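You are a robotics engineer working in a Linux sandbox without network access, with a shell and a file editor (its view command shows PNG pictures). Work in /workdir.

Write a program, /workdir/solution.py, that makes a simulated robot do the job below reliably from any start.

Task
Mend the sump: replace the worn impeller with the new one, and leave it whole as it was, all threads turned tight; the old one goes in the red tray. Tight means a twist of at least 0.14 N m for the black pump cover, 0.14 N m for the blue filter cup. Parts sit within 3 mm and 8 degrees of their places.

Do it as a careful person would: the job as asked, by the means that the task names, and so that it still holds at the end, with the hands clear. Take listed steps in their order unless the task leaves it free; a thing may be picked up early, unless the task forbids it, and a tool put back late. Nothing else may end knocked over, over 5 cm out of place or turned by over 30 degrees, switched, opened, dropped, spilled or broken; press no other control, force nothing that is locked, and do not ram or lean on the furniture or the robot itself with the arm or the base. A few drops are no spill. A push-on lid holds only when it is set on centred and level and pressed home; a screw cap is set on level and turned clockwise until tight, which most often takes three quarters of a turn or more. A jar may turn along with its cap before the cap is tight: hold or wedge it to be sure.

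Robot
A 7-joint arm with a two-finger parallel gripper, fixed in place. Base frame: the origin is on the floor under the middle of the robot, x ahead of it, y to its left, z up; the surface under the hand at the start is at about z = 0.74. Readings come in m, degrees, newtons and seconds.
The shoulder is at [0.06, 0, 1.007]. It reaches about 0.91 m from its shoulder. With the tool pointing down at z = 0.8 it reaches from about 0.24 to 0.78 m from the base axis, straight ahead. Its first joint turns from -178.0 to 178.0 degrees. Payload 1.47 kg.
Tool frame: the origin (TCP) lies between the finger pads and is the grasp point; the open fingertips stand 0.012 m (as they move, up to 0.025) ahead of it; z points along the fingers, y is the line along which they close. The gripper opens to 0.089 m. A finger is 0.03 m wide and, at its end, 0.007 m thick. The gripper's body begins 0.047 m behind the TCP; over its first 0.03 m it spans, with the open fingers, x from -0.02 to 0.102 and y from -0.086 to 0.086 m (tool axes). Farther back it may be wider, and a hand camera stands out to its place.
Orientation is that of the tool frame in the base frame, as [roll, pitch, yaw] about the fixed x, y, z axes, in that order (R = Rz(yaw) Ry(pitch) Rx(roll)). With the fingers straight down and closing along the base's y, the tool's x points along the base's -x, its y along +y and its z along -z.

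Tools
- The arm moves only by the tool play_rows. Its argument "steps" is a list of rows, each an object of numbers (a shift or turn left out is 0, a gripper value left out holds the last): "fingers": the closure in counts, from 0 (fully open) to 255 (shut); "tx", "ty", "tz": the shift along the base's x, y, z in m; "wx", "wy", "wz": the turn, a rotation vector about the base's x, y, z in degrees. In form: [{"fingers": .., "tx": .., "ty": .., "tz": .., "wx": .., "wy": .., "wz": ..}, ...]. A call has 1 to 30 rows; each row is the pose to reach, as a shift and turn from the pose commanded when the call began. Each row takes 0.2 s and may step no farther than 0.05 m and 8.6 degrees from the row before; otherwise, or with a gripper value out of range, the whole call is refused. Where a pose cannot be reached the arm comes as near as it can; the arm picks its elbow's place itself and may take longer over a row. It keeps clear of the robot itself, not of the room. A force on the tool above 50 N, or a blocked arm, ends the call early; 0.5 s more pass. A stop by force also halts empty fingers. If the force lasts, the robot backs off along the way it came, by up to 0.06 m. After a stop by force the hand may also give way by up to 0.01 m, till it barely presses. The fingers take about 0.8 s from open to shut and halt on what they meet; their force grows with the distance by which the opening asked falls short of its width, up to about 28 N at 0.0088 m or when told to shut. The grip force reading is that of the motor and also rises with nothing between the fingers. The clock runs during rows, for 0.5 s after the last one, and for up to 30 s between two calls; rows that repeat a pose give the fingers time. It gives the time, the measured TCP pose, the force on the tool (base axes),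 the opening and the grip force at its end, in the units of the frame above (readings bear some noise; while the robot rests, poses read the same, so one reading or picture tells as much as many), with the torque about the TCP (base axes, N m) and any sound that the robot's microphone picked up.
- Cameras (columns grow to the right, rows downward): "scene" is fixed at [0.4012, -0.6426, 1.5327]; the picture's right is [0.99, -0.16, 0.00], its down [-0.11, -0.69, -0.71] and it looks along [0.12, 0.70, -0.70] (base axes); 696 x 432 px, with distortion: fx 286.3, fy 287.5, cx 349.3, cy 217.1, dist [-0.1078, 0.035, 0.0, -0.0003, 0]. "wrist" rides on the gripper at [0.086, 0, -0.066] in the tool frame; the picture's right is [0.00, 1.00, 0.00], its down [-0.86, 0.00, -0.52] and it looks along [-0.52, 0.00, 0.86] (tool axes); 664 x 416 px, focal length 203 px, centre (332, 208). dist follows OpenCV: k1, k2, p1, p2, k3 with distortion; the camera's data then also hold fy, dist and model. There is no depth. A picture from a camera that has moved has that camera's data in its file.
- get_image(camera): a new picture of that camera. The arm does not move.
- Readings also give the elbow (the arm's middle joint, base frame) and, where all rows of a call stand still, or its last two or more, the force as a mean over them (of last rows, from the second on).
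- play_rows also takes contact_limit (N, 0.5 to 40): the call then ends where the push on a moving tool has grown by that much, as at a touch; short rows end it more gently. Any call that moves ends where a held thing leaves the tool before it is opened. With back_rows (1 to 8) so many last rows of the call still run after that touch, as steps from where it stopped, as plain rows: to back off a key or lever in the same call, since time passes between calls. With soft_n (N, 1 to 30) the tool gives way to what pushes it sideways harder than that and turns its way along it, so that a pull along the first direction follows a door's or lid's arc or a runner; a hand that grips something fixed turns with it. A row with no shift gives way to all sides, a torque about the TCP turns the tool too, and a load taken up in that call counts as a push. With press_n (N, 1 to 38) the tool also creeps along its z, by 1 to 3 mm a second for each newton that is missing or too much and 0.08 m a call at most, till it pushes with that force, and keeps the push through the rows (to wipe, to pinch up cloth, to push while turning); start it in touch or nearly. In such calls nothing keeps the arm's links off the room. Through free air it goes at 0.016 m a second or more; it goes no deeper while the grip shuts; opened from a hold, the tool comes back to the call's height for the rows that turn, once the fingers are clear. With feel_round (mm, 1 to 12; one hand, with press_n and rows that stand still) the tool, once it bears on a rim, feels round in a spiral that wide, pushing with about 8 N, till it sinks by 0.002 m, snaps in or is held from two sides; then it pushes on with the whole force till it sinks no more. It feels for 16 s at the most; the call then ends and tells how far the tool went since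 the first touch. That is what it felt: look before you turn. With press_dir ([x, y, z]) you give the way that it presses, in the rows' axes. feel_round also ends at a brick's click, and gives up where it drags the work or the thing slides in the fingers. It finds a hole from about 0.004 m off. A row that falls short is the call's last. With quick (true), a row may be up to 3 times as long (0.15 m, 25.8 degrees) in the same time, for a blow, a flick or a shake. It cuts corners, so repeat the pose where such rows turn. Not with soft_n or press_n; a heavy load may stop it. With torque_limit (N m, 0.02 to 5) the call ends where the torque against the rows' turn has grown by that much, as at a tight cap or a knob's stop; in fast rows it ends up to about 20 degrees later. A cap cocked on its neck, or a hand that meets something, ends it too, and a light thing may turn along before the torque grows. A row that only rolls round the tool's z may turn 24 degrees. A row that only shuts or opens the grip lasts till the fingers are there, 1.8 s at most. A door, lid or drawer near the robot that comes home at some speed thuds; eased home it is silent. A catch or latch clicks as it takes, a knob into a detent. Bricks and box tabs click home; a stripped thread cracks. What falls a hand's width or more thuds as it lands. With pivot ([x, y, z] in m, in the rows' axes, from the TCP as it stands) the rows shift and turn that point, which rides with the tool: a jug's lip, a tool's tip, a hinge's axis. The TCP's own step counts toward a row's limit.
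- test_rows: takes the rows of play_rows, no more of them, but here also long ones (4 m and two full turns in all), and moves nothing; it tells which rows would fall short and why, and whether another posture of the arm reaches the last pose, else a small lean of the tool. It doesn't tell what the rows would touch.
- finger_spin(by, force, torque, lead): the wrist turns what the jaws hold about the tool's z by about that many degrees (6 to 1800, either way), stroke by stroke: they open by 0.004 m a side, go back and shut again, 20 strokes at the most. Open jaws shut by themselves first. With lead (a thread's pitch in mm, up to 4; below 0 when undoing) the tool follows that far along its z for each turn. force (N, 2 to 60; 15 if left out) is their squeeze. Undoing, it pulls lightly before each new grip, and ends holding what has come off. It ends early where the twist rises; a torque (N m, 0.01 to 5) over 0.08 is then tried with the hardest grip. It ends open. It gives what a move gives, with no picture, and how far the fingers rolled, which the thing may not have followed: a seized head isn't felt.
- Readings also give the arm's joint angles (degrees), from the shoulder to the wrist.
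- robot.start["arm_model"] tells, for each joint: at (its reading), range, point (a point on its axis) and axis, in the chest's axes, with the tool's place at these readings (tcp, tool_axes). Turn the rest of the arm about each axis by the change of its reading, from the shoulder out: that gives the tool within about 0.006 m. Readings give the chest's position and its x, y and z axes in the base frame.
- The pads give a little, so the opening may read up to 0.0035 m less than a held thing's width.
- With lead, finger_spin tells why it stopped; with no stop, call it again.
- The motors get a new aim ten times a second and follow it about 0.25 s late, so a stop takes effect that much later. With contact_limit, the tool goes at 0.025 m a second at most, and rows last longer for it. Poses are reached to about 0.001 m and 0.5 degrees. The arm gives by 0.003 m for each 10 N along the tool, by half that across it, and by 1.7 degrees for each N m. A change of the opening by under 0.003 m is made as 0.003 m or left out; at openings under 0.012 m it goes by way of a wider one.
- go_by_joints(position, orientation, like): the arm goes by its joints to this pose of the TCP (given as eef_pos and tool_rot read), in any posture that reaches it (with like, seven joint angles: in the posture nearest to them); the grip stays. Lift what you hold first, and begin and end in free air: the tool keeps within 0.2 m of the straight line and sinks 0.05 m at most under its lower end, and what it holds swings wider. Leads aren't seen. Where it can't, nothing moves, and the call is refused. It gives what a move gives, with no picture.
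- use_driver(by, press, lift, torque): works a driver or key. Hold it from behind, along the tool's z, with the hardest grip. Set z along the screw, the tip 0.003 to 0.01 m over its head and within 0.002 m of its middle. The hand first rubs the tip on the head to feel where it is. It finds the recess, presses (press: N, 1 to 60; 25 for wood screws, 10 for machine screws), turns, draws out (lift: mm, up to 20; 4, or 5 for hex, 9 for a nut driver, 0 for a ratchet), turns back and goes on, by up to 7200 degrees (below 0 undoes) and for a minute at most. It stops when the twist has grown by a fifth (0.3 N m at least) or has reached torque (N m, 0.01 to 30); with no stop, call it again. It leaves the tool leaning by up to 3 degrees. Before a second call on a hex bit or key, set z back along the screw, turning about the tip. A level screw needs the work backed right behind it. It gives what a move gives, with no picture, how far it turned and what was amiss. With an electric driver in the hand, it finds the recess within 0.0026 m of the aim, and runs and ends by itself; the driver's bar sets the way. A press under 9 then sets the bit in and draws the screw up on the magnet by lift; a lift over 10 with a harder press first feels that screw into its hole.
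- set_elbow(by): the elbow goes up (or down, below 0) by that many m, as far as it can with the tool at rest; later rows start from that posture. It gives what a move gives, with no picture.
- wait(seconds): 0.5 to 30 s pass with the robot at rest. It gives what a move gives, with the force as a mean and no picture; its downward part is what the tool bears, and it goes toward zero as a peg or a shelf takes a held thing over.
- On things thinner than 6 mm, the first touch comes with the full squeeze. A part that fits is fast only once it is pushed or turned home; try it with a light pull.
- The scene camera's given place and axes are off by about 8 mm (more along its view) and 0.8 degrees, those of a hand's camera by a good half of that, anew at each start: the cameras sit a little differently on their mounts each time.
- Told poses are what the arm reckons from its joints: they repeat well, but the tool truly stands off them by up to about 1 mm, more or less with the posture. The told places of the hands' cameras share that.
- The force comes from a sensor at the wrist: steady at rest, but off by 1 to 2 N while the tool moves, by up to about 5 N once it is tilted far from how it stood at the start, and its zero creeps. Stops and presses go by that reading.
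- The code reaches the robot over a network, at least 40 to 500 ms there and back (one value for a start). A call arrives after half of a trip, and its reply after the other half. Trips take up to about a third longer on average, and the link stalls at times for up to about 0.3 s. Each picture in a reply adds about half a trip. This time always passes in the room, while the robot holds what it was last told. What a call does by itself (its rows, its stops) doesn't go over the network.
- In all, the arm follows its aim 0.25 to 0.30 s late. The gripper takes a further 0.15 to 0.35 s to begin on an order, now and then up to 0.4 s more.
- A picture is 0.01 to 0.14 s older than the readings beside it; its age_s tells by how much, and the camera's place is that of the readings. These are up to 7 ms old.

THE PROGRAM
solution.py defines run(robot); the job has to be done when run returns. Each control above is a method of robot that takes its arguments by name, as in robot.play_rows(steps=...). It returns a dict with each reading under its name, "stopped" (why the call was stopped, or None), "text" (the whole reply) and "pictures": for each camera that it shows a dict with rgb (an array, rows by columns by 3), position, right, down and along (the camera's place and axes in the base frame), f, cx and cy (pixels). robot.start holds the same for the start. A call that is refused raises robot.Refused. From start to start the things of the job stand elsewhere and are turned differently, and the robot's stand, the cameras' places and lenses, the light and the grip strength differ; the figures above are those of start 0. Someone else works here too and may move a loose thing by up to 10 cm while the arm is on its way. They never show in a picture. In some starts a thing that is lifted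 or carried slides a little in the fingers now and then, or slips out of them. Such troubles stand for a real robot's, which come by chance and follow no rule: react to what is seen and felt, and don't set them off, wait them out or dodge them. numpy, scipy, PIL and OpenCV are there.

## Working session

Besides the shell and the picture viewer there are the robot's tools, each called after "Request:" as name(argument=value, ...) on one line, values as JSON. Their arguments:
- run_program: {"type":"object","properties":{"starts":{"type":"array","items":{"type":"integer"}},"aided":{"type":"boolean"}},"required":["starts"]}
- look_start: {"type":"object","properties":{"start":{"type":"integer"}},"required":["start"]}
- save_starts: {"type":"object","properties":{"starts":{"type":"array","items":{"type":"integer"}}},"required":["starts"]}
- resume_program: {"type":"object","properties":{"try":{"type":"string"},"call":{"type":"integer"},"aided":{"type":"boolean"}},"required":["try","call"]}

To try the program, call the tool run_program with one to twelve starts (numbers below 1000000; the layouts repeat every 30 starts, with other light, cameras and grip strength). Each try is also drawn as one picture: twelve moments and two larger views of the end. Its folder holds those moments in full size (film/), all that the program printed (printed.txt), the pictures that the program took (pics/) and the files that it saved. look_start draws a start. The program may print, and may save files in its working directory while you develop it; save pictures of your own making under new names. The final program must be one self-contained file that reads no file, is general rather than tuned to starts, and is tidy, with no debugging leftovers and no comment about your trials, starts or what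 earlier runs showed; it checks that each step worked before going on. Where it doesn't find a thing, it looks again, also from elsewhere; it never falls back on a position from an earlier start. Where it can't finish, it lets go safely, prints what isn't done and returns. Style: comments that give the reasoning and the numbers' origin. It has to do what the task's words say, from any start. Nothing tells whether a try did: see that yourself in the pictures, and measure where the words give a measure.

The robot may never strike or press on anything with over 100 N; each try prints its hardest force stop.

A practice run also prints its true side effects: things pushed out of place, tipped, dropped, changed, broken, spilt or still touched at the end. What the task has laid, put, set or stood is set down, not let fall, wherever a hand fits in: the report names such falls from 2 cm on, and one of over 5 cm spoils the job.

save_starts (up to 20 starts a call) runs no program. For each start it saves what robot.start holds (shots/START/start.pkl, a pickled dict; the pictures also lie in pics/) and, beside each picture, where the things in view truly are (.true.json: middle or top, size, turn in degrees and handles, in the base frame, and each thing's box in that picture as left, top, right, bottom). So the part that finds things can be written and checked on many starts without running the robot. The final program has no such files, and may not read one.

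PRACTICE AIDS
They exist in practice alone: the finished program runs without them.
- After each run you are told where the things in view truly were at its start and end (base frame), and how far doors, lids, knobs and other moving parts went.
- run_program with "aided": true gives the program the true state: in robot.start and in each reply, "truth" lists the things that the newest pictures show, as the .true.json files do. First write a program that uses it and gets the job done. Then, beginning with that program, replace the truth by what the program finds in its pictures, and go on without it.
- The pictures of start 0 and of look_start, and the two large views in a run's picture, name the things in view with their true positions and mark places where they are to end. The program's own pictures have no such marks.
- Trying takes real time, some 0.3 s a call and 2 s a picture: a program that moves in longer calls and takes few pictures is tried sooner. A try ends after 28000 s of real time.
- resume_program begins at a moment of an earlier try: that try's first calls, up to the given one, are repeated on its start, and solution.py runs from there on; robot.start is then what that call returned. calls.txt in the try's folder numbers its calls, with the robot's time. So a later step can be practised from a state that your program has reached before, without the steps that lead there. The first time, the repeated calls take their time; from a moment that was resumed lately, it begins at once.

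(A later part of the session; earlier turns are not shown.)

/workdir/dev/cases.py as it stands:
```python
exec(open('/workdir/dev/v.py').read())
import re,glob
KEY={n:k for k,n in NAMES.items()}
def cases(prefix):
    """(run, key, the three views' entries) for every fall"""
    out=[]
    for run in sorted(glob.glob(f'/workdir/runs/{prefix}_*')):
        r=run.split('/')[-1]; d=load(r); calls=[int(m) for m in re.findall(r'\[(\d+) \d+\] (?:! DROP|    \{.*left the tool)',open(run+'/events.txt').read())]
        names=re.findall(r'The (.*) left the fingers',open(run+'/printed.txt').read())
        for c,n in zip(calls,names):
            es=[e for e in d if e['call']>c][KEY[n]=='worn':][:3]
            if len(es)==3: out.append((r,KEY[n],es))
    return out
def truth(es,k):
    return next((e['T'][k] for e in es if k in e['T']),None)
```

```bash
cd /workdir; sed -n 1,460p dev/job.py
```

```text
# ---------------------------------------------------------------------------------------------------------------------
# The workplace: where the things are, and what room they leave
# ---------------------------------------------------------------------------------------------------------------------

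BENCH = 0.74  # the height given for the surface; it is measured by touch before anything is taken
CELL, CORNER, CELLS = 0.004, np.array([-0.1, -1.1]), (330, 550)  # a map of all that the arm reaches in front of it
CLEAR = 0.015  # room kept round things in passing: the arm lags behind its aim and cuts corners
OPEN = 0.018  # the fingers open by this much more than a thing's width; they then still fit between the parts
STEEPEST = 55  # leant by more, the hand's body or the wrist comes down to the bench
BLADE = 0.125  # where the arm is held to be turned over; the tip beyond then swings through between the fingers
PINCH = np.array([-0.009, 0, TIPS - 0.006])  # the corner of the pads that a leaning hand gets onto a flat blade
# More holds and widths for a spray arm that has fallen, by the tool's slant. Where the hub is too near the sump, it is
# taken by a blade. On its edge it is taken across its thickness. Upside down it is taken near a tip, with the hand
# leaning out over that tip, or else it is first moved to where there is room for that.
BLADES = ((-0.115, 0.026), (-0.08, 0.029), (0.08, 0.029), (0.115, 0.026))
FALLEN_ARM = {0: [(frame([along, 0, 0.006 + PAD], (180, 0, 0)), width) for along, width in BLADES],
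              90: [(frame([along, -TIPS - 0.004, ARM.middle[2]], (-90, 0, 0)) @ spun(roll), 0.014)
                   for along in (0, -0.06, 0.06) for roll in (0, 180)],
              135: [(frame([-BLADE, 0, 0.007], (0, 45, 0)) @ frame(-PINCH), 0.025)],
              180: [(frame([along, 0, 0.010 - PAD]), width) for along, width in ((0, 0.047), *BLADES)]}


def cells(points):
    index = np.clip(np.round((points[..., :2] - CORNER) / CELL).astype(int), 0, np.array(CELLS) - 1)
    return index[..., 0], index[..., 1]


def ground(z):
    """The middle of each cell, at height z."""
    xs, ys = (CORNER[k] + CELL * np.arange(CELLS[k]) for k in (0, 1))
    return np.dstack([*np.meshgrid(xs, ys, indexing="ij"), np.full(CELLS, z)])


def grown(grid, by):
    size = 2 * int(round(by / CELL)) + 1
    return cv2.dilate(grid.astype(np.float32), cv2.getStructuringElement(cv2.MORPH_ELLIPSE, (size, size)))


def distances(taken):
    """For each cell, how far the nearest taken one is."""
    return cv2.distanceTransform((~taken).astype(np.uint8), cv2.DIST_L2, 5) * CELL


def dip(points, tops):
    """How far the points reach into a map of heights; below 0 if they are clear of it."""
    return np.max(tops[cells(points)] - points[:, 2])


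def crowding(stance, gap, room):
    """How far the hand would come into the room that it should leave round things: 4 mm for the fingers, which go
    slowly and by feel, and 15 mm for the body. Coming into the things themselves counts threefold, and standing over
    ground that is not known to be bare as 1 cm."""
    tips, body = (carried(pose_of(stance), points) for points in hand_points(gap))
    tops, near_tips, near_body, unknown = room
    return (np.clip(dip(tips, near_tips) + MM, 0, 0.004) + np.clip(dip(body, near_body) + 0.005, 0, CLEAR)
            + 3 * max(0, dip(tips, tops), dip(body, tops)) + 0.01 * unknown[cells(body)].mean())


def holds_of(thing, slant):
    """The ways to hold a thing with the tool slanted so far from its axis, as (turn about that axis, pose of the tool
    in the thing's frame, width held). The jaws take the arm's hub and the cup's bar only from two sides."""
    sine, cosine = np.sin(np.radians(slant)), np.cos(np.radians(slant))
    from_above = slant < STEEPEST
    if thing is ARM:
        yield from ((turn, spun(turn) @ hold, width) for hold, width in FALLEN_ARM.get(slant, ()) for turn in (0, 180))
        if not from_above:
            return
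    height, width = thing.neck if from_above else thing.waist
    if from_above:
        # The lower corner of a slanted fingertip (15 mm from its middle) goes as deep as a level tip would, and no
        # farther than to the thing's axis.
        place, back = [min(0, 0.015 * cosine - TIPS * sine), 0, height + PAD + 0.015 * sine + TIPS * (cosine - 1)], 0
    else:
        place, back = [0, 0, height], PAD
    hand = np.concatenate(hand_points(width + OPEN))
    turns = range(-180, 180, 180 if from_above and thing in (ARM, CUP) else 15)
    if thing in (CAP, RING) and slant == 10:
        # Close to the sump's wall they are taken with the very edge of the pads, and the camera turned away from it.
        for turn, short in itertools.product(turns, (0.016, 0.020)):
            yield turn, spun(turn) @ frame([-short, 0, place[2]], (0, -slant, 0)) @ frame(turn=(0, 180, 0)), width
    # A thing may lie so that the wrist cannot turn to it; square to its axis it can then be taken backward.
    for turn, roll in itertools.product(turns, (0, 180) if slant == 90 else (0,)):
        hold = spun(turn) @ frame(place, (0, -slant, 0)) @ frame([0, 0, back], (180, 0, 0)) @ spun(roll)
        if from_above or not any(solid.holds(carried(hold, hand)).any() for solid in thing.solids):
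            yield turn, hold, width


def backward(hold):
    """Whether the camera is toward the thing's foot, so that it would meet the bench if the thing were stood up."""
    return hold[2, 0] < -0.3


def off_axis(hold):
    return np.linalg.norm(hold[:2, 3])


def by_a_tip(hold):
    return off_axis(hold) > BLADE


def somersault(pose, stance):
    """The stances that turn the arm end over end where it lies, from a grip near one tip. For the first 105 degrees
    the hand turns along, and the other tip skims 3 mm over the bench. Then that tip trails on the bench, by 4 cm so
    that it cannot jam, and makes the blade swivel between the pads while the hand comes back toward upright."""
    hand, half = pose_of(stance), ARM.radius
    start = carried(hand, PINCH)
    out = (start - pose[:3, 3]) * [1, 1, 0]
    out /= np.linalg.norm(out)
    for angle in range(3, 175, 3):
        sine, cosine = np.sin(np.radians(angle)), np.cos(np.radians(angle))
        foot, turn = (np.interp(angle, [0, 105, 180], ends) for ends in ([-half, half + 0.04, half], [0, 105, 65]))
        rise = (half + BLADE) * sine + 0.009 * (abs(cosine) - 1) + 0.003
        pinch = start + out * (foot + (half + BLADE) * cosine - BLADE) + [0, 0, rise]
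        yield stance_of(frame(pinch, np.cross(out, [0, 0, turn])) @ frame(-start) @ hand, stance[3])


def approach(stance, top):
    """Where the hand waits before a grip: drawn back by at least 3 cm, with the tips clear of the thing's top."""
    return backed_off(stance, max(0.03, top + TIPS + CLEAR - stance[2]))


class Workplace:
    def __init__(self):
        self.bench = BENCH
        self.places = {}  # where each thing that is not in the hand was last seen or left
        self.seats = {}  # where each part belongs in the sump
        self.unknown = np.zeros(CELLS, bool)  # ground that is neither bare bench nor a known thing
        self.blocked = np.zeros(CELLS, bool)  # ground where something was felt that should not be there
        self.barred = []  # stances in which a grip has failed
        self.clearness = {}  # how well each thing's edges showed when it was first found

    def heights(self, margin=0, but=()):
        """A map of how high the known things stand, each widened by the margin."""
        tops = np.full(CELLS, self.bench)
        for thing, pose in self.places.items():
            if thing not in but:
                points = carried(pose, thing.flesh)
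                np.maximum.at(tops, cells(points), points[:, 2])
        return grown(tops, margin) if margin else tops

    def top_of(self, thing):
        return carried(self.places[thing], thing.flesh)[:, 2].max()

    def seated(self, thing, pose):
        """Whether a part in this pose is on its seat, or on its thread."""
        return np.linalg.norm(pose[:3, 3] - self.seats[thing][:3, 3]) < 1.5 * PITCH

    def room(self, but=()):
        """The maps for crowding()."""
        return *(self.heights(margin, but) for margin in (0, 0.004, CLEAR)), grown(self.unknown, 0.02)

    def map_bench(self, views):
        """Marks what none of the pictures shows as wood and no known thing explains: other things, and the floor
        past the bench's edges. Specks under 2 cm across are the wood's grain."""
        bare = np.max([view.shows("wood", ground(self.bench)) for view in views], axis=0) > 0.4
        known = self.heights(0.03) > self.bench + MM
        self.unknown = cv2.morphologyEx((~bare & ~known).astype(np.uint8), cv2.MORPH_OPEN, np.ones((5, 5))) > 0

    def free_spot(self, thing, near):
        """The nearest pose on bare bench with 6 cm round the thing for the fingers, 12.5 cm from its middle to
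        anything tall for the body (which spans 10.2 cm), and 0.32 to 0.6 m from the shoulder, in easy reach."""
        tops = self.heights()
        taken = distances((tops > self.bench + MM) | self.unknown | self.blocked)
        tall = distances((tops > self.bench + 0.05) | self.unknown)
        spots = np.stack(np.meshgrid(np.arange(0.3, 0.7, 0.01), np.arange(-0.7, 0.7, 0.01)), -1).reshape(-1, 2)
        turned = spun(heading(self.seats[thing]))
        outline = carried(turned, thing.edges[:, 0])[:, :2]
        lack = (np.maximum(0, 0.06 - taken[cells(spots[:, None] + outline)].min(axis=1))
                + np.maximum(0, 0.125 - tall[cells(spots)])
                + np.maximum(0, np.abs(np.linalg.norm(spots - SHOULDER[:2], axis=1) - 0.46) - 0.14))
        best = np.argmin(20 * lack + np.linalg.norm(spots - near[:2], axis=1))
        if lack[best] > 0.04:
            raise Trouble(f"there is no room on the bench for the {thing.name}")
        return frame([*spots[best], self.bench]) @ turned

    def plan_grip(self, thing):
        """The best stance for taking the thing, and the width that it then holds. Costs are in m of crowding: five
        degrees of slant count as 1 mm, so that a slanted grip is only taken where a straight one has no room or is out
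        of reach; a backward grip counts as 2 mm, one by a blade as 4 to 6 mm, and one that has failed as 1 cm. The
        smallest terms break ties."""
        pose, top, room, options = self.places[thing], self.top_of(thing), self.room(but=[thing]), []
        for slant in range(0, 185, 5):
            for turn, hold, width in holds_of(thing, slant):
                stance = stance_of(pose @ hold)
                if lean_of(stance) >= STEEPEST or not all(map(reachable, (stance + UP * 0.05, approach(stance, top)))):
                    continue
                # The screen goes back one way round only, and the wrist has to allow that.
                if thing is SCREEN and abs(wound(stance_of(self.seats[thing] @ hold))) > 140:
                    continue
                # Unless it is taken upright from above, up to 6 mm more height keep the tips off what it rests on.
                tips = carried(pose @ hold, hand_points(width)[0])
                lift = np.clip(dip(tips, room[0]) + MM, 0, 0.006) if tilt(pose) > 3 or slant >= STEEPEST else 0
                stance = stance + UP * lift
                way = [stance, *somersault(pose, stance)][::3] if by_a_tip(hold) else [stance]
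                if by_a_tip(hold) and (top > self.bench + 0.03 or not all(map(reachable, way))):
                    continue
                failed = sum(np.linalg.norm(off[:3]) < 0.01 and abs(nearest(off[3], 0, 180)) < 20
                             for off in (stance - bad for bad in self.barred))
                cost = (max(crowding(stage, width + OPEN, room) for stage in way) + lift / 3 + 0.01 * failed
                        + 0.002 * backward(hold) + (0 if by_a_tip(hold) else off_axis(hold) / 20)
                        + 2e-4 * slant + 1e-4 * lean_of(stance)
                        + 2e-6 * abs(turn) + 1e-5 * max(0, abs(wound(stance) + 40) - 90))
                options.append((cost, stance, width))
            if options and min(option[0] for option in options) < 2e-4 * (slant + 5):
                break
        if not options:
            raise Trouble(f"the {thing.name} is out of reach")
        return min(options, key=lambda option: option[0])[1:]

    def patch_of(self, thing, views, within):
        """The thing, stood where its colour shows best on bench that should be bare, or None. The colour is sought
        12 mm up, which is inside each part however it lies, and 3 pixels clear of the known things. Places `within` m
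        from where the thing was last count half, as do those that only one picture can show."""
        points, last = ground(self.bench + 0.012), self.places[thing]
        others = [(other, pose) for other, pose in self.places.items() if other is not thing]
        free = np.array([sample(cv2.erode(view.uncovered(others), None, iterations=3), view.project(points))
                         for view in views])
        like = np.sum(free * [view.shows(thing.colour, points) for view in views], axis=0) / (free.sum(axis=0) + 1)
        like *= grown(self.unknown, CLEAR) == 0
        like = cv2.GaussianBlur(like, (0, 0), thing.radius / 2 / CELL)
        like *= 1 - 0.5 * (np.linalg.norm(points[..., :2] - last[:2, 3], axis=-1) / within) ** 2
        best = np.unravel_index(np.argmax(like), CELLS)
        return frame([*points[best][:2], self.bench], (0, 0, heading(last))) if like[best] > 0.08 else None

    def suspicions(self, thing, views):
        """What may have become of a thing, likeliest first, as (doubt, pose, spread, whether it rests on something).
        It may have been moved by 10 cm, or have fallen about as far from the hand."""
        last = self.places[thing]
        standing = frame([*carried(last, thing.middle)[:2], self.bench], (0, 0, heading(last)))
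        if tilt(last) > 3:
            yield 0.05, last, [0.015, 0.015, 0.01, 8, 8, 15], False
        yield 0, standing, [0.13, 0.13, 0, 0, 0, thing.period / 2], False
        if thing not in self.seats:
            return
        seated = self.seats[thing] @ spun(heading(last) - heading(self.seats[thing]))
        yield 0, seated, [0.003, 0.003, 0.005, 0, 0, 30], False
        yield 0.05, standing, [0.13, 0.13, 0.2, 45, 45, 30], True
        yield 0.05, frame([0, 0, -0.015]) @ seated, [0.05, 0.05, 0.04, 25, 25, 30], False
        # The long arm can only roll about its length, and the wide screen does not turn over.
        if thing is ARM:
            yield 0.07, standing, [0.13, 0.13, 0.2, 180, 25, 45], True
        elif thing is not SCREEN:
            for pose, far in ((self.patch_of(thing, views, 0.25), thing.radius), (seated, 0.07), (standing, 0.13)):
                if pose is not None:
                    yield 0.07, pose, [far, far, 0.2, 180, 180, 180], True

    def whereabouts(self, thing, views):
        """The likeliest pose of a thing that was moved or has fallen, and how well the pictures bear it out. A wider
        search finds better chance fits, so its result has to be better by its doubt."""
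        tops, others = self.heights(but=(thing, ARM)), self.places.items()

        def drop(points):
            return np.min(points[..., 2] - tops[cells(points)], axis=-1)

        def weigh(doubt, guess, spread, axes=None, rests=False):
            pose, share = locate(thing, views, guess, spread, axes, others, drop if rests else None)
            sunk = carried(pose, thing.flesh)[:, 2].min() < self.bench - 0.005
            fits.append((-1, pose, 0) if sunk else (share - doubt, pose, share))
            fits.sort(key=lambda fit: -fit[0])

        fits = []
        for doubt, guess, spread, rests in self.suspicions(thing, views):
            # A very good fit ends the search, except for the cap, which looks much the same upside down.
            if not fits or fits[0][0] < 0.55 or (thing is CAP and doubt > 0.06):
                weigh(doubt, guess, spread, rests=rests)
        # Last, the pose is set free, for it may rest on something that has itself been knocked. A thing's main body
        # looks much the same turned over, so that is tried too.
        score, pose, share = fits[0]
        for guess in (pose, pose @ frame([0, 0, thing.solids[0].high], (180, 0, 0))):
            spread = [0.012, 0.012, 0.012, 10, 10, thing.period / 2]
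            weigh(max(0.05, share - score), guess, spread, guess @ frame(thing.middle))
        _, pose, share = fits[0]
        if thing is RING and tilt(pose) > 90:  # it is the same either way up
            pose = pose @ frame(2 * RING.middle, (180, 0, 0))
        return pose, share


# ---------------------------------------------------------------------------------------------------------------------
# The job
# ---------------------------------------------------------------------------------------------------------------------

# Stances (x, y, z, yaw) from which the wide-angled wrist camera sees, between them, all the bench within reach.
SURVEY = [(0.42, -0.2, 1.15, -170), (0.42, 0.2, 1.15, -110), (0.38, -0.4, 1.12, -110), (0.55, 0, 1.12, -20)]
# Views of the sump (back toward the robot, aside, height, yaw from the bearing). The camera's error turns with the
# hand and the sump's place does not, so views from all round tell the two apart.
ROUND_THE_SUMP = [(0.01, 0, 0.22, -70), (0.04, 0, 0.28, -135), (0.06, 0.03, 0.23, 10), (0.08, -0.04, 0.29, 100),
                  (0.01, 0, 0.2, 115)]
TIGHT = 0.26  # N m; the task asks for 0.14, and the margin covers the thread's friction and the sensor's creep
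TRIES = 6


class Job(Workplace):
    def __init__(self, robot):
        super().__init__()
        self.robot, self.arm = robot, Arm(robot)
        self.mount = np.linalg.inv(pose_of(self.arm.stance)) @ camera_pose(robot.start["pictures"]["wrist"])
        self.mount_error, self.wood = np.eye(4), None
        self.astray = set()  # things that may have fallen or been knocked
        self.redone = set()  # parts that have had their one extra go
        self.held = self.width = None
        self.in_hand = self.held_look = None  # the held thing's pose in the tool's frame, and its edges as first seen

    # Moving among the things

    def travel(self, goal, gap=None):
        """Goes to the goal, or as near above it as is clear of everything. It goes no higher on the way than it must,
        so that a thing that slips out has not far to fall."""
        points = np.concatenate([*hand_points(self.arm.gap), hand_points(gap or self.arm.gap)[0]])
        if self.held:
            points = np.r_[points, carried(self.in_hand, np.r_[self.held.flesh[:1500], [[0, 0, 0]]])]
        tops = self.heights(CLEAR)
        path = line(self.arm.stance, goal, 0.01, 4)
        for stance in path:
            stance[2] += max(0, dip(carried(pose_of(stance), points), tops) + CLEAR)
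        # Ramps of 15 mm a step lead up to each height; every second step is a row, which keeps rows under 0.05 m.
        index = np.arange(len(path))
        path[:, 2] = np.max(path[:, 2] - 0.015 * np.abs(index[:, None] - index), axis=1)
        self.arm.rise(path[0, 2])
        rows = path[(len(path) - 1) % 2::2]
        why = self.arm.follow(rows, gap=gap)
        if why and np.linalg.norm(self.arm.stance[:3] - rows[-1, :3]) > 0.005:
            raise Trouble(f"the way was not free ({why})")
        if self.held and self.arm.gap < self.width - 0.005:
            raise Slipped("the fingers have shut")

    def retreat(self):
        """Takes the hand up, first past the whole sump's 0.15 m and then well clear of everything."""
        self.arm.rise(self.bench + 0.19)
        self.arm.move(within_reach([*self.arm.stance[:2], self.bench + 0.25, self.arm.stance[3], 0, 0]))

    # Seeing

    def look(self):
        picture = self.robot.get_image(camera="wrist")["pictures"]["wrist"]
        if self.wood is None:
            self.wood = wood_colour(picture["rgb"])
        view = View(picture, self.mount, self.arm.gap, self.wood)
        view.camera = view.told @ self.mount_error
        # The camera's place tells where the arm has come to rest, and the next rows count from there.
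        self.arm.stance = stance_of(view.tool, self.arm.stance[3])
        return view

    def look_over(self, place, z, turn=0):
        """Looks from above a place. Turned by -70 degrees, the camera stands to the side, with the wrist wound such
        that the hand can go on by more than half a turn."""
        self.travel(within_reach([*place[:2], z, bearing(place) - 70 + turn, 0, 0]))
        return self.look()

    def spot(self, thing, views, guess, spread, sure=SURE):
        """Notes where the thing is, if the pictures show it near the guess, and tells whether they do."""
        spread = [*spread[:5], min(spread[5], thing.period / 2 or 180)]
        pose, share = locate(thing, views, guess, spread, others=self.places.items())
        if share > sure:
            self.places[thing] = pose
            self.clearness.setdefault(thing, share)
        return share > sure

    def survey(self):
        """Finds the sump, the tray and the new impeller, and maps the bare bench."""
        views = []

        def anywhere(thing, view, z):
            """The best fit within the arm's whole range."""
            return locate(thing, [view], frame([0.6, 0, z]), [0.35, 0.8, 0, 0, 0, 0])[0]

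        def by_the_cup(_, view):
            """The blue cup is the sump's plainest mark; the spray arm's middle is 66 mm from it."""
            self.places[CUP] = anywhere(CUP, view, BENCH + CUP.seat[2, 3])
            return frame([*self.places[CUP][:2, 3], BENCH + ARM.seat[2, 3]]), [0.09, 0.09, 0, 0, 0, 90]

        def on_the_bench(thing, view):
            return anywhere(thing, view, self.bench), [0.04, 0.04, 0, 0, 0, 90]

        def seek(thing, guess):
            for index, stance in enumerate(SURVEY):
                if index == len(views):
                    self.arm.go_upright(np.r_[stance, 0, 0])
                    self.arm.move(np.r_[stance, 0, 0], gap=WIDEST)
                    views.append(self.look())
                views[index].camera = views[index].told @ self.mount_error
                if self.spot(thing, [views[index]], *guess(thing, views[index])):
                    return
            raise Trouble(f"the {thing.name} is nowhere to be seen")

        seek(ARM, by_the_cup)
        close = self.measure_sump()
        self.retreat()
        seek(TRAY, on_the_bench)
        seek(NEW, on_the_bench)
        self.map_bench(views + close)

    def measure_sump(self):
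        """Measures the sump's place, the camera's error and the seats of all parts. Returns the pictures."""
        centre, views = self.places[ARM][:3, 3], []
        for back, aside, height, yaw in ROUND_THE_SUMP:
            place = carried(frame([*centre[:2], BENCH], (0, 0, bearing(centre))), np.array([-back, aside, height]))
            self.arm.move(np.r_[place, bearing(centre) + yaw, 0, 0])
            views.append(self.look())
        # Pictures from above cannot tell the sump's height from the camera's, so that is felt.
        self.calibrate(views)
        self.bench = self.touch_cap() - CAP.height - CAP.seat[2, 3]
        self.calibrate(views)
        guess = frame([*self.places[CUP][:2, 3], self.bench + CUP.seat[2, 3]])
        if not self.spot(CUP, views, guess, [0.025, 0.025, 0, 0, 0, 90]):
            raise Trouble("the filter cup is not where it seemed to be")
        x, y = self.places[CUP][:2, 3] - self.places[BOWL][:2, 3]
        sump = self.places[BOWL] = frame(self.places[BOWL][:3, 3], (0, 0, np.degrees(np.arctan2(y, x)) + 90))
        for thing in (*STACK, WORN, NEW):
            # The arm and the cup's bar are to point as they do now.
            yaw = heading(self.places[thing]) - heading(sump) if thing in (ARM, CUP) else 0
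            self.seats[thing] = sump @ thing.seat @ spun(nearest(yaw, 0, 180))
        self.places.update({thing: self.seats[thing] for thing in (*STACK, WORN)})
        return views

    def calibrate(self, views):
        """Fits the sump's place and the camera's error on its mount (given as some 5 mm and 0.5 degrees) together."""
        arm = frame([0, 0, self.bench + ARM.seat[2, 3] - self.places[ARM][2, 3]]) @ self.places[ARM]
        # First roughly: each picture shows the arm off by its own error less the camera's.
        slopes, shifts, yaw = [], [], heading(arm)
        for view in views:
            view.camera = view.told
            pose, share = locate(ARM, [view], arm, [0.025, 0.025, 0.025, 0, 0, 5])
            if share > SURE:
                slopes.append(np.c_[-view.told[:3, :3], np.eye(3)[:, :2]])
                shifts.append(pose[:3, 3] - arm[:3, 3])
                yaw = heading(pose)
        if len(slopes) < 3:
            raise Trouble("the sump does not show clearly enough")
        rough = np.linalg.lstsq(np.concatenate(slopes), np.concatenate(shifts), rcond=None)[0]

        def arrange(x):
            sump = frame([*(arm[:2, 3] + rough[3:] + x[6:8]), self.bench], (0, 0, yaw + x[8]))
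            return frame(rough[:3] + x[:3], x[3:6]), [(BOWL, sump), (ARM, sump @ ARM.seat), (CAP, sump @ CAP.seat)]

        screen = [(SCREEN, dict(arrange(np.zeros(9))[1])[BOWL] @ SCREEN.seat)]
        x, share = adjust(views, arrange, [0.005] * 3 + [1] * 3 + [0.005] * 2 + [2], screen, (3, 3, 2, 1.5, 1.5))
        if share < SURE:
            raise Trouble("the pictures of the sump do not agree")
        self.mount_error, things = arrange(x)
        self.places.update(things)

    def find(self, thing):
        """Makes sure where a thing is now."""
        if self.arm.twisted:
            self.retreat()
            self.arm.go_upright(self.arm.stance)
        last = self.places[thing]
        for lead in self.leads(thing):
            self.places[thing] = lead
            if self.find_near(thing):
                return
            self.places[thing] = last
        raise Trouble(f"the {thing.name} is not to be found")

    def leads(self, thing):
        """Where to look: where it was last, where its colour shows from high over the bench, and in the sump."""
        yield self.places[thing]
        aloft = (self.places[thing][:2, 3] + [0.4, 0]) / 2  # drawn in, for the arm to reach so high
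        views = [self.look_over(aloft, self.bench + 0.36, turn) for turn in (0, 95, 190)]
        if thing is CAP:  # the tray is as red, so it has to be known just where that is
```

```bash
cd /workdir; sed -n 461,904p dev/job.py
```

```text
            self.spot(TRAY, views, self.places[TRAY], [0.11, 0.11, 0, 0, 0, 90])
        yield from (lead for lead in (self.patch_of(thing, views, 0.6), self.seats.get(thing)) if lead is not None)

    def find_near(self, thing):
        """Looks for a thing from above its supposed place and, if it isn't simply there, from three sides; these
        differ from time to time. Tells whether it was found."""
        for _ in range(2):
            middle = carried(self.places[thing], thing.middle)
            z = max(self.bench + 0.16, self.top_of(thing) + 0.06)
            turn = RANDOM.uniform(-45, 0) if thing in self.astray else 0
            views = [self.look_over(middle, z, turn)]
            if thing not in self.astray and self.spot(thing, views, self.places[thing], [0.015, 0.015, 0, 0, 0, 30]):
                return True
            self.astray.add(thing)
            views += [self.look_over(middle, z, turn + more) for more in (95, 190)]
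            pose, share = self.whereabouts(thing, views)
            # Among so many poses some fit by chance, so a thing that showed clearly before has to do so again.
            if share < max(SURE, 0.6 * self.clearness.get(thing, 0)):
                return False
            self.places[thing] = pose
            # A tilt is trusted only from close by.
            if tilt(pose) < 0.001 or np.linalg.norm(carried(pose, thing.middle)[:2] - middle[:2]) < 0.05:
                self.astray.discard(thing)
                return True
        return False

    def look_round(self, thing):
        """Looks for the loose things that may have been moved into the way: by 10 cm, to within 5 cm of this one."""
        for other, pose in list(self.places.items()):
            apart = np.linalg.norm(pose[:3, 3] - self.places[thing][:3, 3]) - other.radius - thing.radius
            if other not in (thing, BOWL) and pose[2, 3] < self.bench + 0.002 and apart < 0.15:
                with contextlib.suppress(Trouble):
                    self.find(other)

    # Taking hold and letting go

    def grip(self, thing):
        """Finds a thing and takes hold of it. It is looked at again just over it, as it may be moved on the way."""
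        self.find(thing)
        stance, self.width = self.plan_grip(thing)
        # Until the grip has proved good, the thing counts as disturbed and the stance as a bad one.
        self.astray.add(thing)
        self.barred.append(stance)
        hold = np.linalg.inv(self.places[thing]) @ pose_of(stance)
        self.travel(approach(stance, self.top_of(thing)), gap=self.width + OPEN)
        if not self.spot(thing, [self.look()], self.places[thing], [0.006, 0.006, 0, 0, 0, 4]):
            raise Trouble(f"the {thing.name} has moved")
        stance = stance_of(self.places[thing] @ hold, stance[3])
        over = backed_off(stance, self.arm.stance[2] - stance[2])
        self.arm.move(over)
        self.arm.feel_to(stance)
        # After a leaning grip the thing is stood up and taken anew, so such a grip may fall a little more short.
        if self.arm.stance[2] > stance[2] + (0.003 if lean_of(stance) < 3 else 0.008):
            self.arm.move(over, step=0.01)
            self.look_round(thing)
            raise Trouble(f"the fingers met something on their way to the {thing.name}")
        self.arm.fingers(0)
        # In the hand's shadow a thing shows less well. One that leant may be righted by the jaws; it is stood up before
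        # it is fitted, so for it the opening is proof enough. That may read up to 3.5 mm short.
        view, leant = self.look(), tilt(self.places[thing]) > 3
        spread = [0.008, 0.008, 0.006, 12, 12, 12] if leant else [0.004, 0.004, 0, 0, 0, 4]
        seen = self.spot(thing, [view], self.places[thing], spread, 0.7 * SURE)
        if abs(self.arm.gap - self.width) > 0.004 or not (seen or leant):
            self.arm.fingers(self.width + OPEN)
            self.arm.move(over, step=0.01)
            raise Trouble(f"the fingers did not get the {thing.name}")
        pose = self.places.pop(thing)
        self.astray.discard(thing)
        self.barred.clear()
        self.held, self.in_hand, self.held_look = thing, np.linalg.inv(view.tool) @ pose, as_seen(thing, view, pose)

    def held_pose(self):
        return pose_of(self.arm.stance) @ self.in_hand

    def check_hold(self):
        """Looks how the held thing sits in the fingers now, and tells whether that could be seen. It can slide along
        the pads and swivel between them, but hardly across them."""
        if len(self.held_look.edges) < 10:
            return False
        view = self.look()
        pads = view.tool @ frame([0, 0, PAD])
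        pose, share = locate(self.held_look, [view], view.tool @ self.in_hand, [0.01, 0.001, 0.012, 1.5, 8, 10], pads)
        if share > SURE:
            self.in_hand = np.linalg.inv(view.tool) @ pose
        return share > SURE

    def let_go(self, pose=None):
        thing, self.held = self.held, None
        self.places[thing] = self.held_pose() if pose is None else pose
        self.arm.fingers(self.width + OPEN)

    def stance_for(self, pose, period):
        """The least crowded stance that gives the held thing this pose, turned by any multiple of the period. A thing
        that is held from the side is stood up as far as the hand can lean, and then tips onto its foot by itself. The
        hand does that best sideways to the arm; with the spray arm it leans over its own broad side, and so less. From
        a backward grip the thing is only laid down again, turned so that the next grip can be a forward one."""
        room, options = self.room(), []
        most = 0 if backward(np.linalg.inv(self.in_hand)) else 35 if self.held is ARM else STEEPEST
        for turn in range(0, 360, period):
            stance = stance_of(pose @ spun(turn) @ np.linalg.inv(self.in_hand))
            stance[4:] *= most / max(most, lean_of(stance))
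            if reachable(stance):
                outward = abs(pose_of(stance)[:2, 2] @ spun(bearing(stance))[:2, 0])
                cost = crowding(stance, self.width + OPEN, room) + 0.003 * outward + 1e-5 * min(turn, 360 - turn)
                if self.held is ARM:  # it is so long that a turn may bring it over other things
                    cost += max(0, dip(carried(pose @ spun(turn), ARM.flesh), room[2]))
                options.append((cost, stance))
        if not options:
            raise Trouble(f"the arm cannot bring the {self.held.name} there")
        return min(options, key=lambda option: option[0])[1]

    def set_down(self, z):
        """Lowers the held thing until the surface at height z bears it, and lets go. The touch may come 6 mm early or
        late, or 15 mm where it could not be seen how far the thing has slid in the fingers."""
        play = 0.006 if self.check_hold() else 0.015
        points = np.r_[carried(self.in_hand, self.held.flesh), hand_points(self.width)[0]]
        level = self.arm.stance[2] - (carried(pose_of(self.arm.stance), points)[:, 2].min() - z)
        # A thing that hangs askew swivels level before it is felt, so the hand may go on until its tips would touch.
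        if not self.arm.lower(z + TIPS - 0.012):
            raise Trouble(f"nothing bears the {self.held.name}")
        if self.arm.stance[2] > level + play:
            self.blocked[cells(carried(pose_of(self.arm.stance), points))] = True
            raise Trouble(f"something is in the way under the {self.held.name}")
        pose = self.held_pose()
        if tilt(pose) > 10:
            # It may tip onto a finger, which would throw it over again if the hand went straight up.
            self.astray.add(self.held)
            self.let_go()
            self.arm.move(backed_off(self.arm.stance, 0.025), step=0.01)
        else:
            self.let_go(frame([*pose[:2, 3], z], (0, 0, heading(pose))))

    def park(self):
        """Stands the held thing, if there is one, on a free place, and looks that it is there."""
        thing = self.held
        if thing:
            self.draw_out()
            spot, rolled = self.free_spot(thing, self.held_pose()[:3, 3]), tilt(self.held_pose())
            if thing is ARM and rolled > 135:
                # It can be turned over where it lies square to the robot's arm, as it does straight ahead.
                spot = self.free_spot(thing, np.array([0.42, 0])) @ frame(2 * ARM.middle, (180, 0, 0))
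            # The arm keeps the heading for which its place was chosen, unless the hand has to lean far to lay it flat.
            self.travel(self.stance_for(spot, 180 if thing is ARM and not 45 < rolled < 135 else 15) + UP * 0.025)
            self.set_down(self.bench)
            self.find(thing)

    def draw_out(self):
        """The bowl stands 30 mm over the bench. A held thing that may be under its edge is first drawn 3 cm outward."""
        points = carried(self.held_pose(), self.held.flesh) - self.places[BOWL][:3, 3]
        low = points[points[:, 2] < 0.025, :2]
        away = np.linalg.norm(low, axis=1)
        if np.any(away < BOWL.radius + 0.01):
            self.arm.feel_to(self.arm.stance + np.r_[0.03 * low[away.argmin()] / away.min(), 0.002, 0, 0, 0])

    def pick(self, thing):
        """Takes a thing by its middle, upright and off its thread, with the fingers pointing straight down. One that
        leans or lies, or that cannot be taken so where it is, is first stood on a free place."""
        for _ in range(TRIES):
            self.grip(thing)
            if thing in THREADED and self.seated(thing, self.held_pose()):
                self.unscrew()
            hold = np.linalg.inv(self.in_hand)
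            if lean_of(self.arm.stance) < 3 and tilt(self.held_pose()) < 3 and off_axis(hold) < 0.02:
                return
            self.barred.append(self.arm.stance)  # lest it be taken in the same way, if it is stood in the same place
            if by_a_tip(hold):
                self.turn_over()
            self.park()
        raise Trouble(f"the {thing.name} will not stand upright")

    def turn_over(self):
        """Turns the spray arm, held upside down near a tip, onto its right side. The next grip looks how it lies."""
        pose = self.held_pose()
        why = self.arm.follow(list(somersault(pose, self.arm.stance)))
        if why:
            raise Trouble(f"the spray arm could not be turned over ({why})")
        self.arm.lower(self.arm.stance[2] - 0.04)
        self.astray.add(ARM)
        self.let_go(frame([*pose[:2, 3], self.bench], (0, 0, heading(pose))))

    # Threads

    def wind(self, degrees, step=8, **options):
        """Turns the held thing anticlockwise (clockwise if below 0) along its thread, taking a new grip half a turn
        back whenever the wrist is wound by 135 of its 175 degrees. Returns how far it turned."""
        way, turned = np.sign(degrees), 0
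        while way * (degrees - turned) > 0.1:
            start, left = self.arm.stance, abs(degrees - turned)
            free = 135 - way * wound(start)
            if free < min(30, left):
                self.regrip(-180 * way)
                continue
            why = self.arm.move(start + way * min(left, free) * (YAW + UP * PITCH / 360), turn=step, **options)
            turned += self.arm.stance[3] - start[3]
            if why:
                break
        return turned

    def regrip(self, turn):
        """Lets go, turns the hand 22 mm higher, where it clears the cup's bar, and takes hold again."""
        start = self.arm.stance
        self.arm.fingers(self.width + 0.014)
        self.arm.move(start + UP * 0.022)
        self.arm.move(self.arm.stance + YAW * turn)
        self.arm.lower(start[2], step=0.004)
        if self.arm.stance[2] > start[2] + 0.002:
            raise Slipped("the fingers met something on their way to a new grip")
        self.arm.fingers(0)
        self.in_hand = spun(turn) @ self.in_hand
        if abs(self.arm.gap - self.width) > 0.004:
            raise Slipped("the new grip missed")

    def comes_free(self):
        """Pulls by 5 mm. A part that is free comes along; one on its thread holds the yielding arm back, at 8 N."""
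        start, z = self.arm.stance, self.arm.now["eef_pos"][2]
        self.arm.move(start + UP * 0.005)
        if self.arm.now["eef_pos"][2] - z > 0.003:
            return True
        self.arm.move(start)
        return False

    def unscrew(self):
        """A little more than the thread's one turn, and on from there for as long as the part holds."""
        for degrees in (372, 60, 120, 240):
            if self.comes_free():
                return
            self.wind(degrees)
        if not self.comes_free():
            self.let_go()
            raise Trouble("the thread does not come undone")

    def tighten(self, thing):
        """Screws a part home that stands on its thread, bearing down by 2 mm (3 N) so that the thread takes. The twist
        rises in the last 30 degrees and ends at a stiff stop, while a torque limit acts late. So only the first 310
        degrees go fast, and the last ones go by halves, with the twist read at rest after each."""
        self.grip(thing)
        if wound(self.arm.stance) + 180 < 135:
            self.regrip(180)
        self.arm.move(self.arm.stance - UP * 0.002)
        turned, twist = -self.wind(-310, torque_limit=0.3), 0
        while twist < TIGHT and turned < 720:
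            step = -self.wind(-40, step=2, torque_limit=0.18)
            turned += step
            if step < 39.5 or abs(self.arm.now["moment"][2]) > 0.12:
                for _ in range(30):
                    self.arm.move(self.arm.stance - YAW * 0.5)
                    turned, twist = turned + 0.5, self.arm.now["moment"][2]
                    if twist >= TIGHT:
                        break
        self.let_go(frame(self.seats[thing][:3, 3], (0, 0, heading(self.held_pose()))))
        # A part that goes stiff within three quarters of a turn is cocked, not tight.
        if twist < TIGHT or turned < 270:
            raise Trouble(f"the {thing.name} did not draw up on its thread")
        print(f"The {thing.name} is tight: {twist:.2f} N m after {turned:.0f} degrees.")
        # A thread that takes late leaves the part turned by more than the task's 8 degrees. That is worth one more go.
        askew = abs(nearest(heading(self.places[thing]) - heading(self.seats[thing]), 0, thing.period or 360))
        if askew > 7 and thing not in self.redone:
            self.redone.add(thing)
            raise Trouble(f"the {thing.name} stands {askew:.0f} degrees askew")

    # Fitting

    def sinks_to(self, z, feel):
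        """Lowers the held thing until its foot is at z, and tells whether it got there; on a rim it stays at least
        4 mm higher. With `feel`, it feels round for the hole wherever it bears, for as long as that gains depth."""
        home = 0.0015 if self.held in THREADED else 0.004
        left = np.inf
        for _ in range(4):
            self.arm.lower(self.arm.stance[2] - (self.held_pose()[2, 3] - z) - 0.003)
            before, left = left, self.held_pose()[2, 3] - z
            if left < home or left > before - 0.0015 or not feel:
                break
            self.arm.play([{"tz": 0.0}] * 5, press_n=8, feel_round=3)
        return left < 0.004

    def check_seat(self, thing, seat):
        """Looks from two sides that a part sits within the task's 3 mm, and level to within half its 8 degrees."""
        views = [self.look_over(seat[:3, 3], seat[2, 3] + thing.height + 0.06, turn) for turn in (0, 110)]
        pose, share = locate(thing, views, seat, [0.004, 0.004, 0.012, 5, 5, 6], others=self.places.items())
        off = np.linalg.inv(seat) @ pose
        if share < SURE or np.linalg.norm(off[:3, 3]) > 0.003 or tilt(off) > 4:
            self.astray.add(thing)
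            raise Trouble(f"the {thing.name} does not sit right")

    def touch_cap(self):
        """The height of the hub cap's top, felt with the shut fingertips. The force of a moving tool is unsure, so a
        touch counts only if 3 mm more bring most of the 4 N that they should."""
        top = self.places[CAP][:3, 3] + [0, 0, CAP.height]
        self.travel(np.r_[top, bearing(top) - 70, 0, 0] + UP * (TIPS + CLEAR), gap=0)
        self.arm.fingers(0)
        free = self.arm.now["contact_force"][2]
        while self.arm.stance[2] > top[2] + TIPS - 0.012 and self.arm.lower(top[2] + TIPS - 0.015):
            self.arm.move(self.arm.stance - UP * 0.003)
            if self.arm.now["contact_force"][2] - free > 2.5:
                return self.arm.now["eef_pos"][2] - TIPS
        raise Trouble("the hub cap is not under the fingers")

    def in_tray(self, thing):
        """Looks whether the thing lies on the tray's floor, whose walls keep its middle within 35 mm of their own."""
        self.find(TRAY)
        self.find(thing)
        return np.abs(carried(np.linalg.inv(self.places[TRAY]), self.places[thing][:3, 3])[:2]).max() < 0.035

    # The steps

    def take_off(self, thing):
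        self.pick(thing)
        self.park()

    def discard(self, thing):
        """Sets a thing down in the tray. Where that is too far for an upright hand, the hand leans outward."""
        self.find(TRAY)
        self.pick(thing)
        for _ in range(3):
            tray = self.places[TRAY]
            over = tray[:3, 3] + [0, 0, 0.055]  # with the thing clear of the tray's 25 mm walls
            for lean in range(0, STEEPEST, 3):
                stance = np.r_[over, bearing(over), spun(bearing(over))[:2, :2] @ [0, -lean]]
                stance[:3] += over - carried(pose_of(stance) @ self.in_hand, thing.middle)
                if reachable(stance + UP * 0.02):
                    break
            self.travel(stance)
            # The tray is loose too, and may have been moved meanwhile.
            if not self.spot(TRAY, [self.look()], tray, [0.13, 0.13, 0, 0, 0, 180]):
                self.find(TRAY)
            elif np.linalg.norm(self.places[TRAY][:2, 3] - tray[:2, 3]) < 0.005:
                break
        self.set_down(self.bench + 0.004)
        if not self.in_tray(thing):
            raise Trouble(f"the {thing.name} is not in the tray")

    def put_on(self, thing):
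        """Brings a part to its seat, first by sight alone and then also by feel."""
        seat = self.seats[thing]
        if thing in THREADED:
            # It is tight a few degrees short of its full turn, so it is set on that much ahead to end as it stood.
            seat = seat @ frame([0, 0, PITCH], (0, 0, -3))
        self.pick(thing)
        first = self.stance_for(seat, thing.period or 15)
        seat = seat @ spun(nearest(0, heading(pose_of(first) @ self.in_hand) - heading(seat), thing.period or 1))
        # The impeller looks the same every 60 degrees, but its hidden slot fits the shaft only every 180.
        keys = np.array((0, 60, 120) if thing is NEW else (0,)) * (-1 if wound(first) > 0 else 1)
        for key, feel in [(key, False) for key in keys] + [(key, True) for key in (*keys[::-1], *keys)]:
            target = seat @ spun(key)
            self.travel(stance_of(target @ np.linalg.inv(self.in_hand)) + UP * 0.02)
            if not self.check_hold():
                break
            stance = stance_of(target @ np.linalg.inv(self.in_hand), self.arm.stance[3])
            self.arm.move(stance + UP * (self.held_pose()[2, 3] - target[2, 3]))
            if self.sinks_to(target[2, 3], feel):
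                self.let_go(target)
                self.check_seat(thing, target)
                if thing in THREADED:
                    self.tighten(thing)
                return
        self.park()
        raise Trouble(f"the {thing.name} did not go on")

    def press_cap(self):
        """Sets the cap on and presses it home with the shut fingertips. The arm yields, so each 3 mm add about 4 N, up
        to just under the 50 N at which it stops by itself. Unless the cap was heard to snap, its height has to tell:
        a loose one stands 1 mm proud."""
        def snapped():
            return any("snap" in sound for sound in self.arm.sounds)

        self.arm.sounds.clear()
        self.put_on(CAP)
        self.touch_cap()
        start = self.arm.stance
        for _ in range(14):
            if snapped() or np.linalg.norm(self.arm.now["contact_force"]) > 42:
                break
            if self.arm.move(self.arm.stance - UP * 0.003):
                break
        self.arm.move(start + UP * 0.02)
        if not snapped() and self.touch_cap() > self.seats[CAP][2, 3] + CAP.height + 0.0005:
            raise Trouble("the hub cap did not snap home")

    def check_tray(self, thing):
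        if not self.in_tray(thing):
            self.discard(thing)

    def steps(self):
        return [("finding the sump, the tray and the new impeller", self.survey),
                *[(f"taking off the {thing.name}", self.take_off, thing) for thing in STACK],
                ("laying the worn impeller in the red tray", self.discard, WORN),
                *[(f"fitting the {thing.name}", self.put_on, thing) for thing in (NEW, *STACK[:0:-1])],
                ("fitting the red hub cap and pressing it home", self.press_cap),
                ("making sure that the worn impeller is still in the tray", self.check_tray, WORN)]

    def detour(self):
        """Steps that may get a stalled job going again. A cap that has fallen under the spray arm can hardly be seen
        or reached, so the arm comes off for it."""
        if CAP in self.astray - self.redone and self.seated(ARM, self.places[ARM]):
            self.redone.add(CAP)
            return [("taking off the grey spray arm to get at the hub cap", self.take_off, ARM),
                    ("taking the hub cap out", self.take_off, CAP), ("fitting the grey spray arm", self.put_on, ARM)]
        return []

    def attempt(self, step, *things):
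        """Does a step. After a mishap it begins again, with an empty hand."""
        for tries_left in reversed(range(TRIES)):
            try:
                self.park()
                step(*things)
                return
            except (Trouble, self.robot.Refused) as trouble:
                if isinstance(trouble, Slipped) and self.held:
                    print(f"The {self.held.name} left the fingers.")
                    self.astray.add(self.held)
                    self.let_go()
                else:
                    print(f"Trouble: {trouble}.")
                if not tries_left:
                    raise

    def stand_clear(self):
        """Stands what the hand holds on a free place, or failing that on whatever is under it, and draws back."""
        def set_down_here():
            if self.held:
                self.arm.lower(self.bench)
                self.let_go()

        for step in (self.park, set_down_here, self.retreat):
            with contextlib.suppress(Trouble, self.robot.Refused):
                step()


def run(robot):
    job = Job(robot)
    steps = job.steps()
    while steps:
        try:
            job.attempt(*steps[0][1:])
            steps.pop(0)
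        except (Trouble, robot.Refused) as trouble:
            detour = job.detour()
            if not detour:
                print(f"Giving up: {trouble}. Not done: " + "; ".join(step[0] for step in steps) + ".")
                break
            steps = detour + steps
    else:
        print("The sump is mended and whole; the worn impeller lies in the red tray.")
    job.stand_clear()
```

```bash
cd /workdir; cat dev/t25.py; echo ------; cat dev/t21.py; echo -----; cat dev/w.py; echo ----; cat dev/ed.py
```

```text
exec(open("/workdir/dev/w.py").read())
import multiprocessing as mp
cv2.setNumThreads(1)
old={}
for f in ('shapes','parts','sight','motion','job'): exec(open(f'/workdir/dev/bak034/{f}.py').read(),old)
r,k,es=[c for c in cases('035') if c[0]=='035_start45' and c[1]=='screen' and truth(c[2],'screen')['tilt']==30][0]
t=SCREEN; T=truth(es,k); j=job_for(r,es[0]); vs=[view_of(e) for e in es]; tops=j.heights(but=(t,ARM)); drop=lambda p: np.min(p[...,2]-tops[cells(p)],axis=-1)
last=j.places[t]; st=frame([*carried(last,t.middle)[:2],j.bench],(0,0,heading(last)))
def one(a):
    global RANDOM
    m,s=a; RANDOM=old['RANDOM']=np.random.default_rng(s)
    p,q=(locate if m else old['locate'])(t,vs,st,[.13,.13,.2,45,45,30],None,j.places.items(),drop)
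    return m,round(q,2),round(np.linalg.norm(carried(p,t.middle)-T['centre'])*1e3)
with mp.Pool(2) as P: print(P.map(one,[(m,s) for m in (0,1) for s in range(6)],1))
------
exec(open("/workdir/dev/w.py").read())
import multiprocessing as mp
cv2.setNumThreads(1)
C=[]
for pre in ('029','031','033','035'):
  for r,k,es in cases(pre):
    t=PART[k]; T=truth(es,k)
    if T is None or t in (ARM,SCREEN) or t.name not in es[0]['places']: continue
    c=np.array(T['centre'])
    if np.linalg.norm(c[:2]-es[0]['places']['sump'][:2,3])<.09 and 50<T['tilt']: C.append((r,k,es,c,T['tilt']))
def one(a):
    global RANDOM
    i,mode,seed=a; r,k,es,c,tl=C[i]; RANDOM=np.random.default_rng(seed); t=PART[k]; j=job_for(r,es[0]); vs=[view_of(e) for e in es]
    tops=j.heights(but=(t,ARM))
    if mode==1: tops=cv2.morphologyEx(tops.astype(np.float32),cv2.MORPH_OPEN,np.ones((4,4)))
    if mode==2: tops=cv2.erode(tops.astype(np.float32),np.ones((3,3)))
    drop=lambda p: np.min(p[...,2]-tops[cells(p)],axis=-1)
    p,q=locate(t,vs,j.seats[t],[.07,.07,.2,180,180,180],None,j.places.items(),drop)
    return np.linalg.norm(carried(p,t.middle)-c)<.007
if __name__=='__main__':
    jobs=[(i,m,s) for i in range(len(C)) for m in (0,1) for s in range(3)]
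    with mp.Pool(os.cpu_count()) as P: R=np.array(P.map(one,jobs,1)).reshape(len(C),2,3).sum(2)
    for c,x in zip(C,R): print(c[0],c[1],c[3],c[4],x)
    print(R.sum(0))
-----
import os; os.environ['OPENBLAS_NUM_THREADS']='1'
exec(open('/workdir/dev/cases.py').read())
def job_for(r,e):
    j=Job.__new__(Job); Workplace.__init__(j); j.bench=e['bench']; j.places=dict(others_of(e)); S=e['places']['sump']; j.seats={t:S@t.seat for t in (*STACK,WORN,NEW)}
    j.unknown=cv2.imread(f'/workdir/runs/{r}/map.png')[...,0]>0; j.held=None; return j
----
def edit(p,pairs):
    p='/workdir/dev/'+p; s=open(p).read()
    for a,b in pairs:
        assert s.count(a)==1,(p,a,s.count(a)); s=s.replace(a,b)
    open(p,'w').write(s)
def between(p,a,b,new):
    p='/workdir/dev/'+p; s=open(p).read(); i=s.index(a); j=s.index(b,i); open(p,'w').write(s[:i]+new+s[j:])
```

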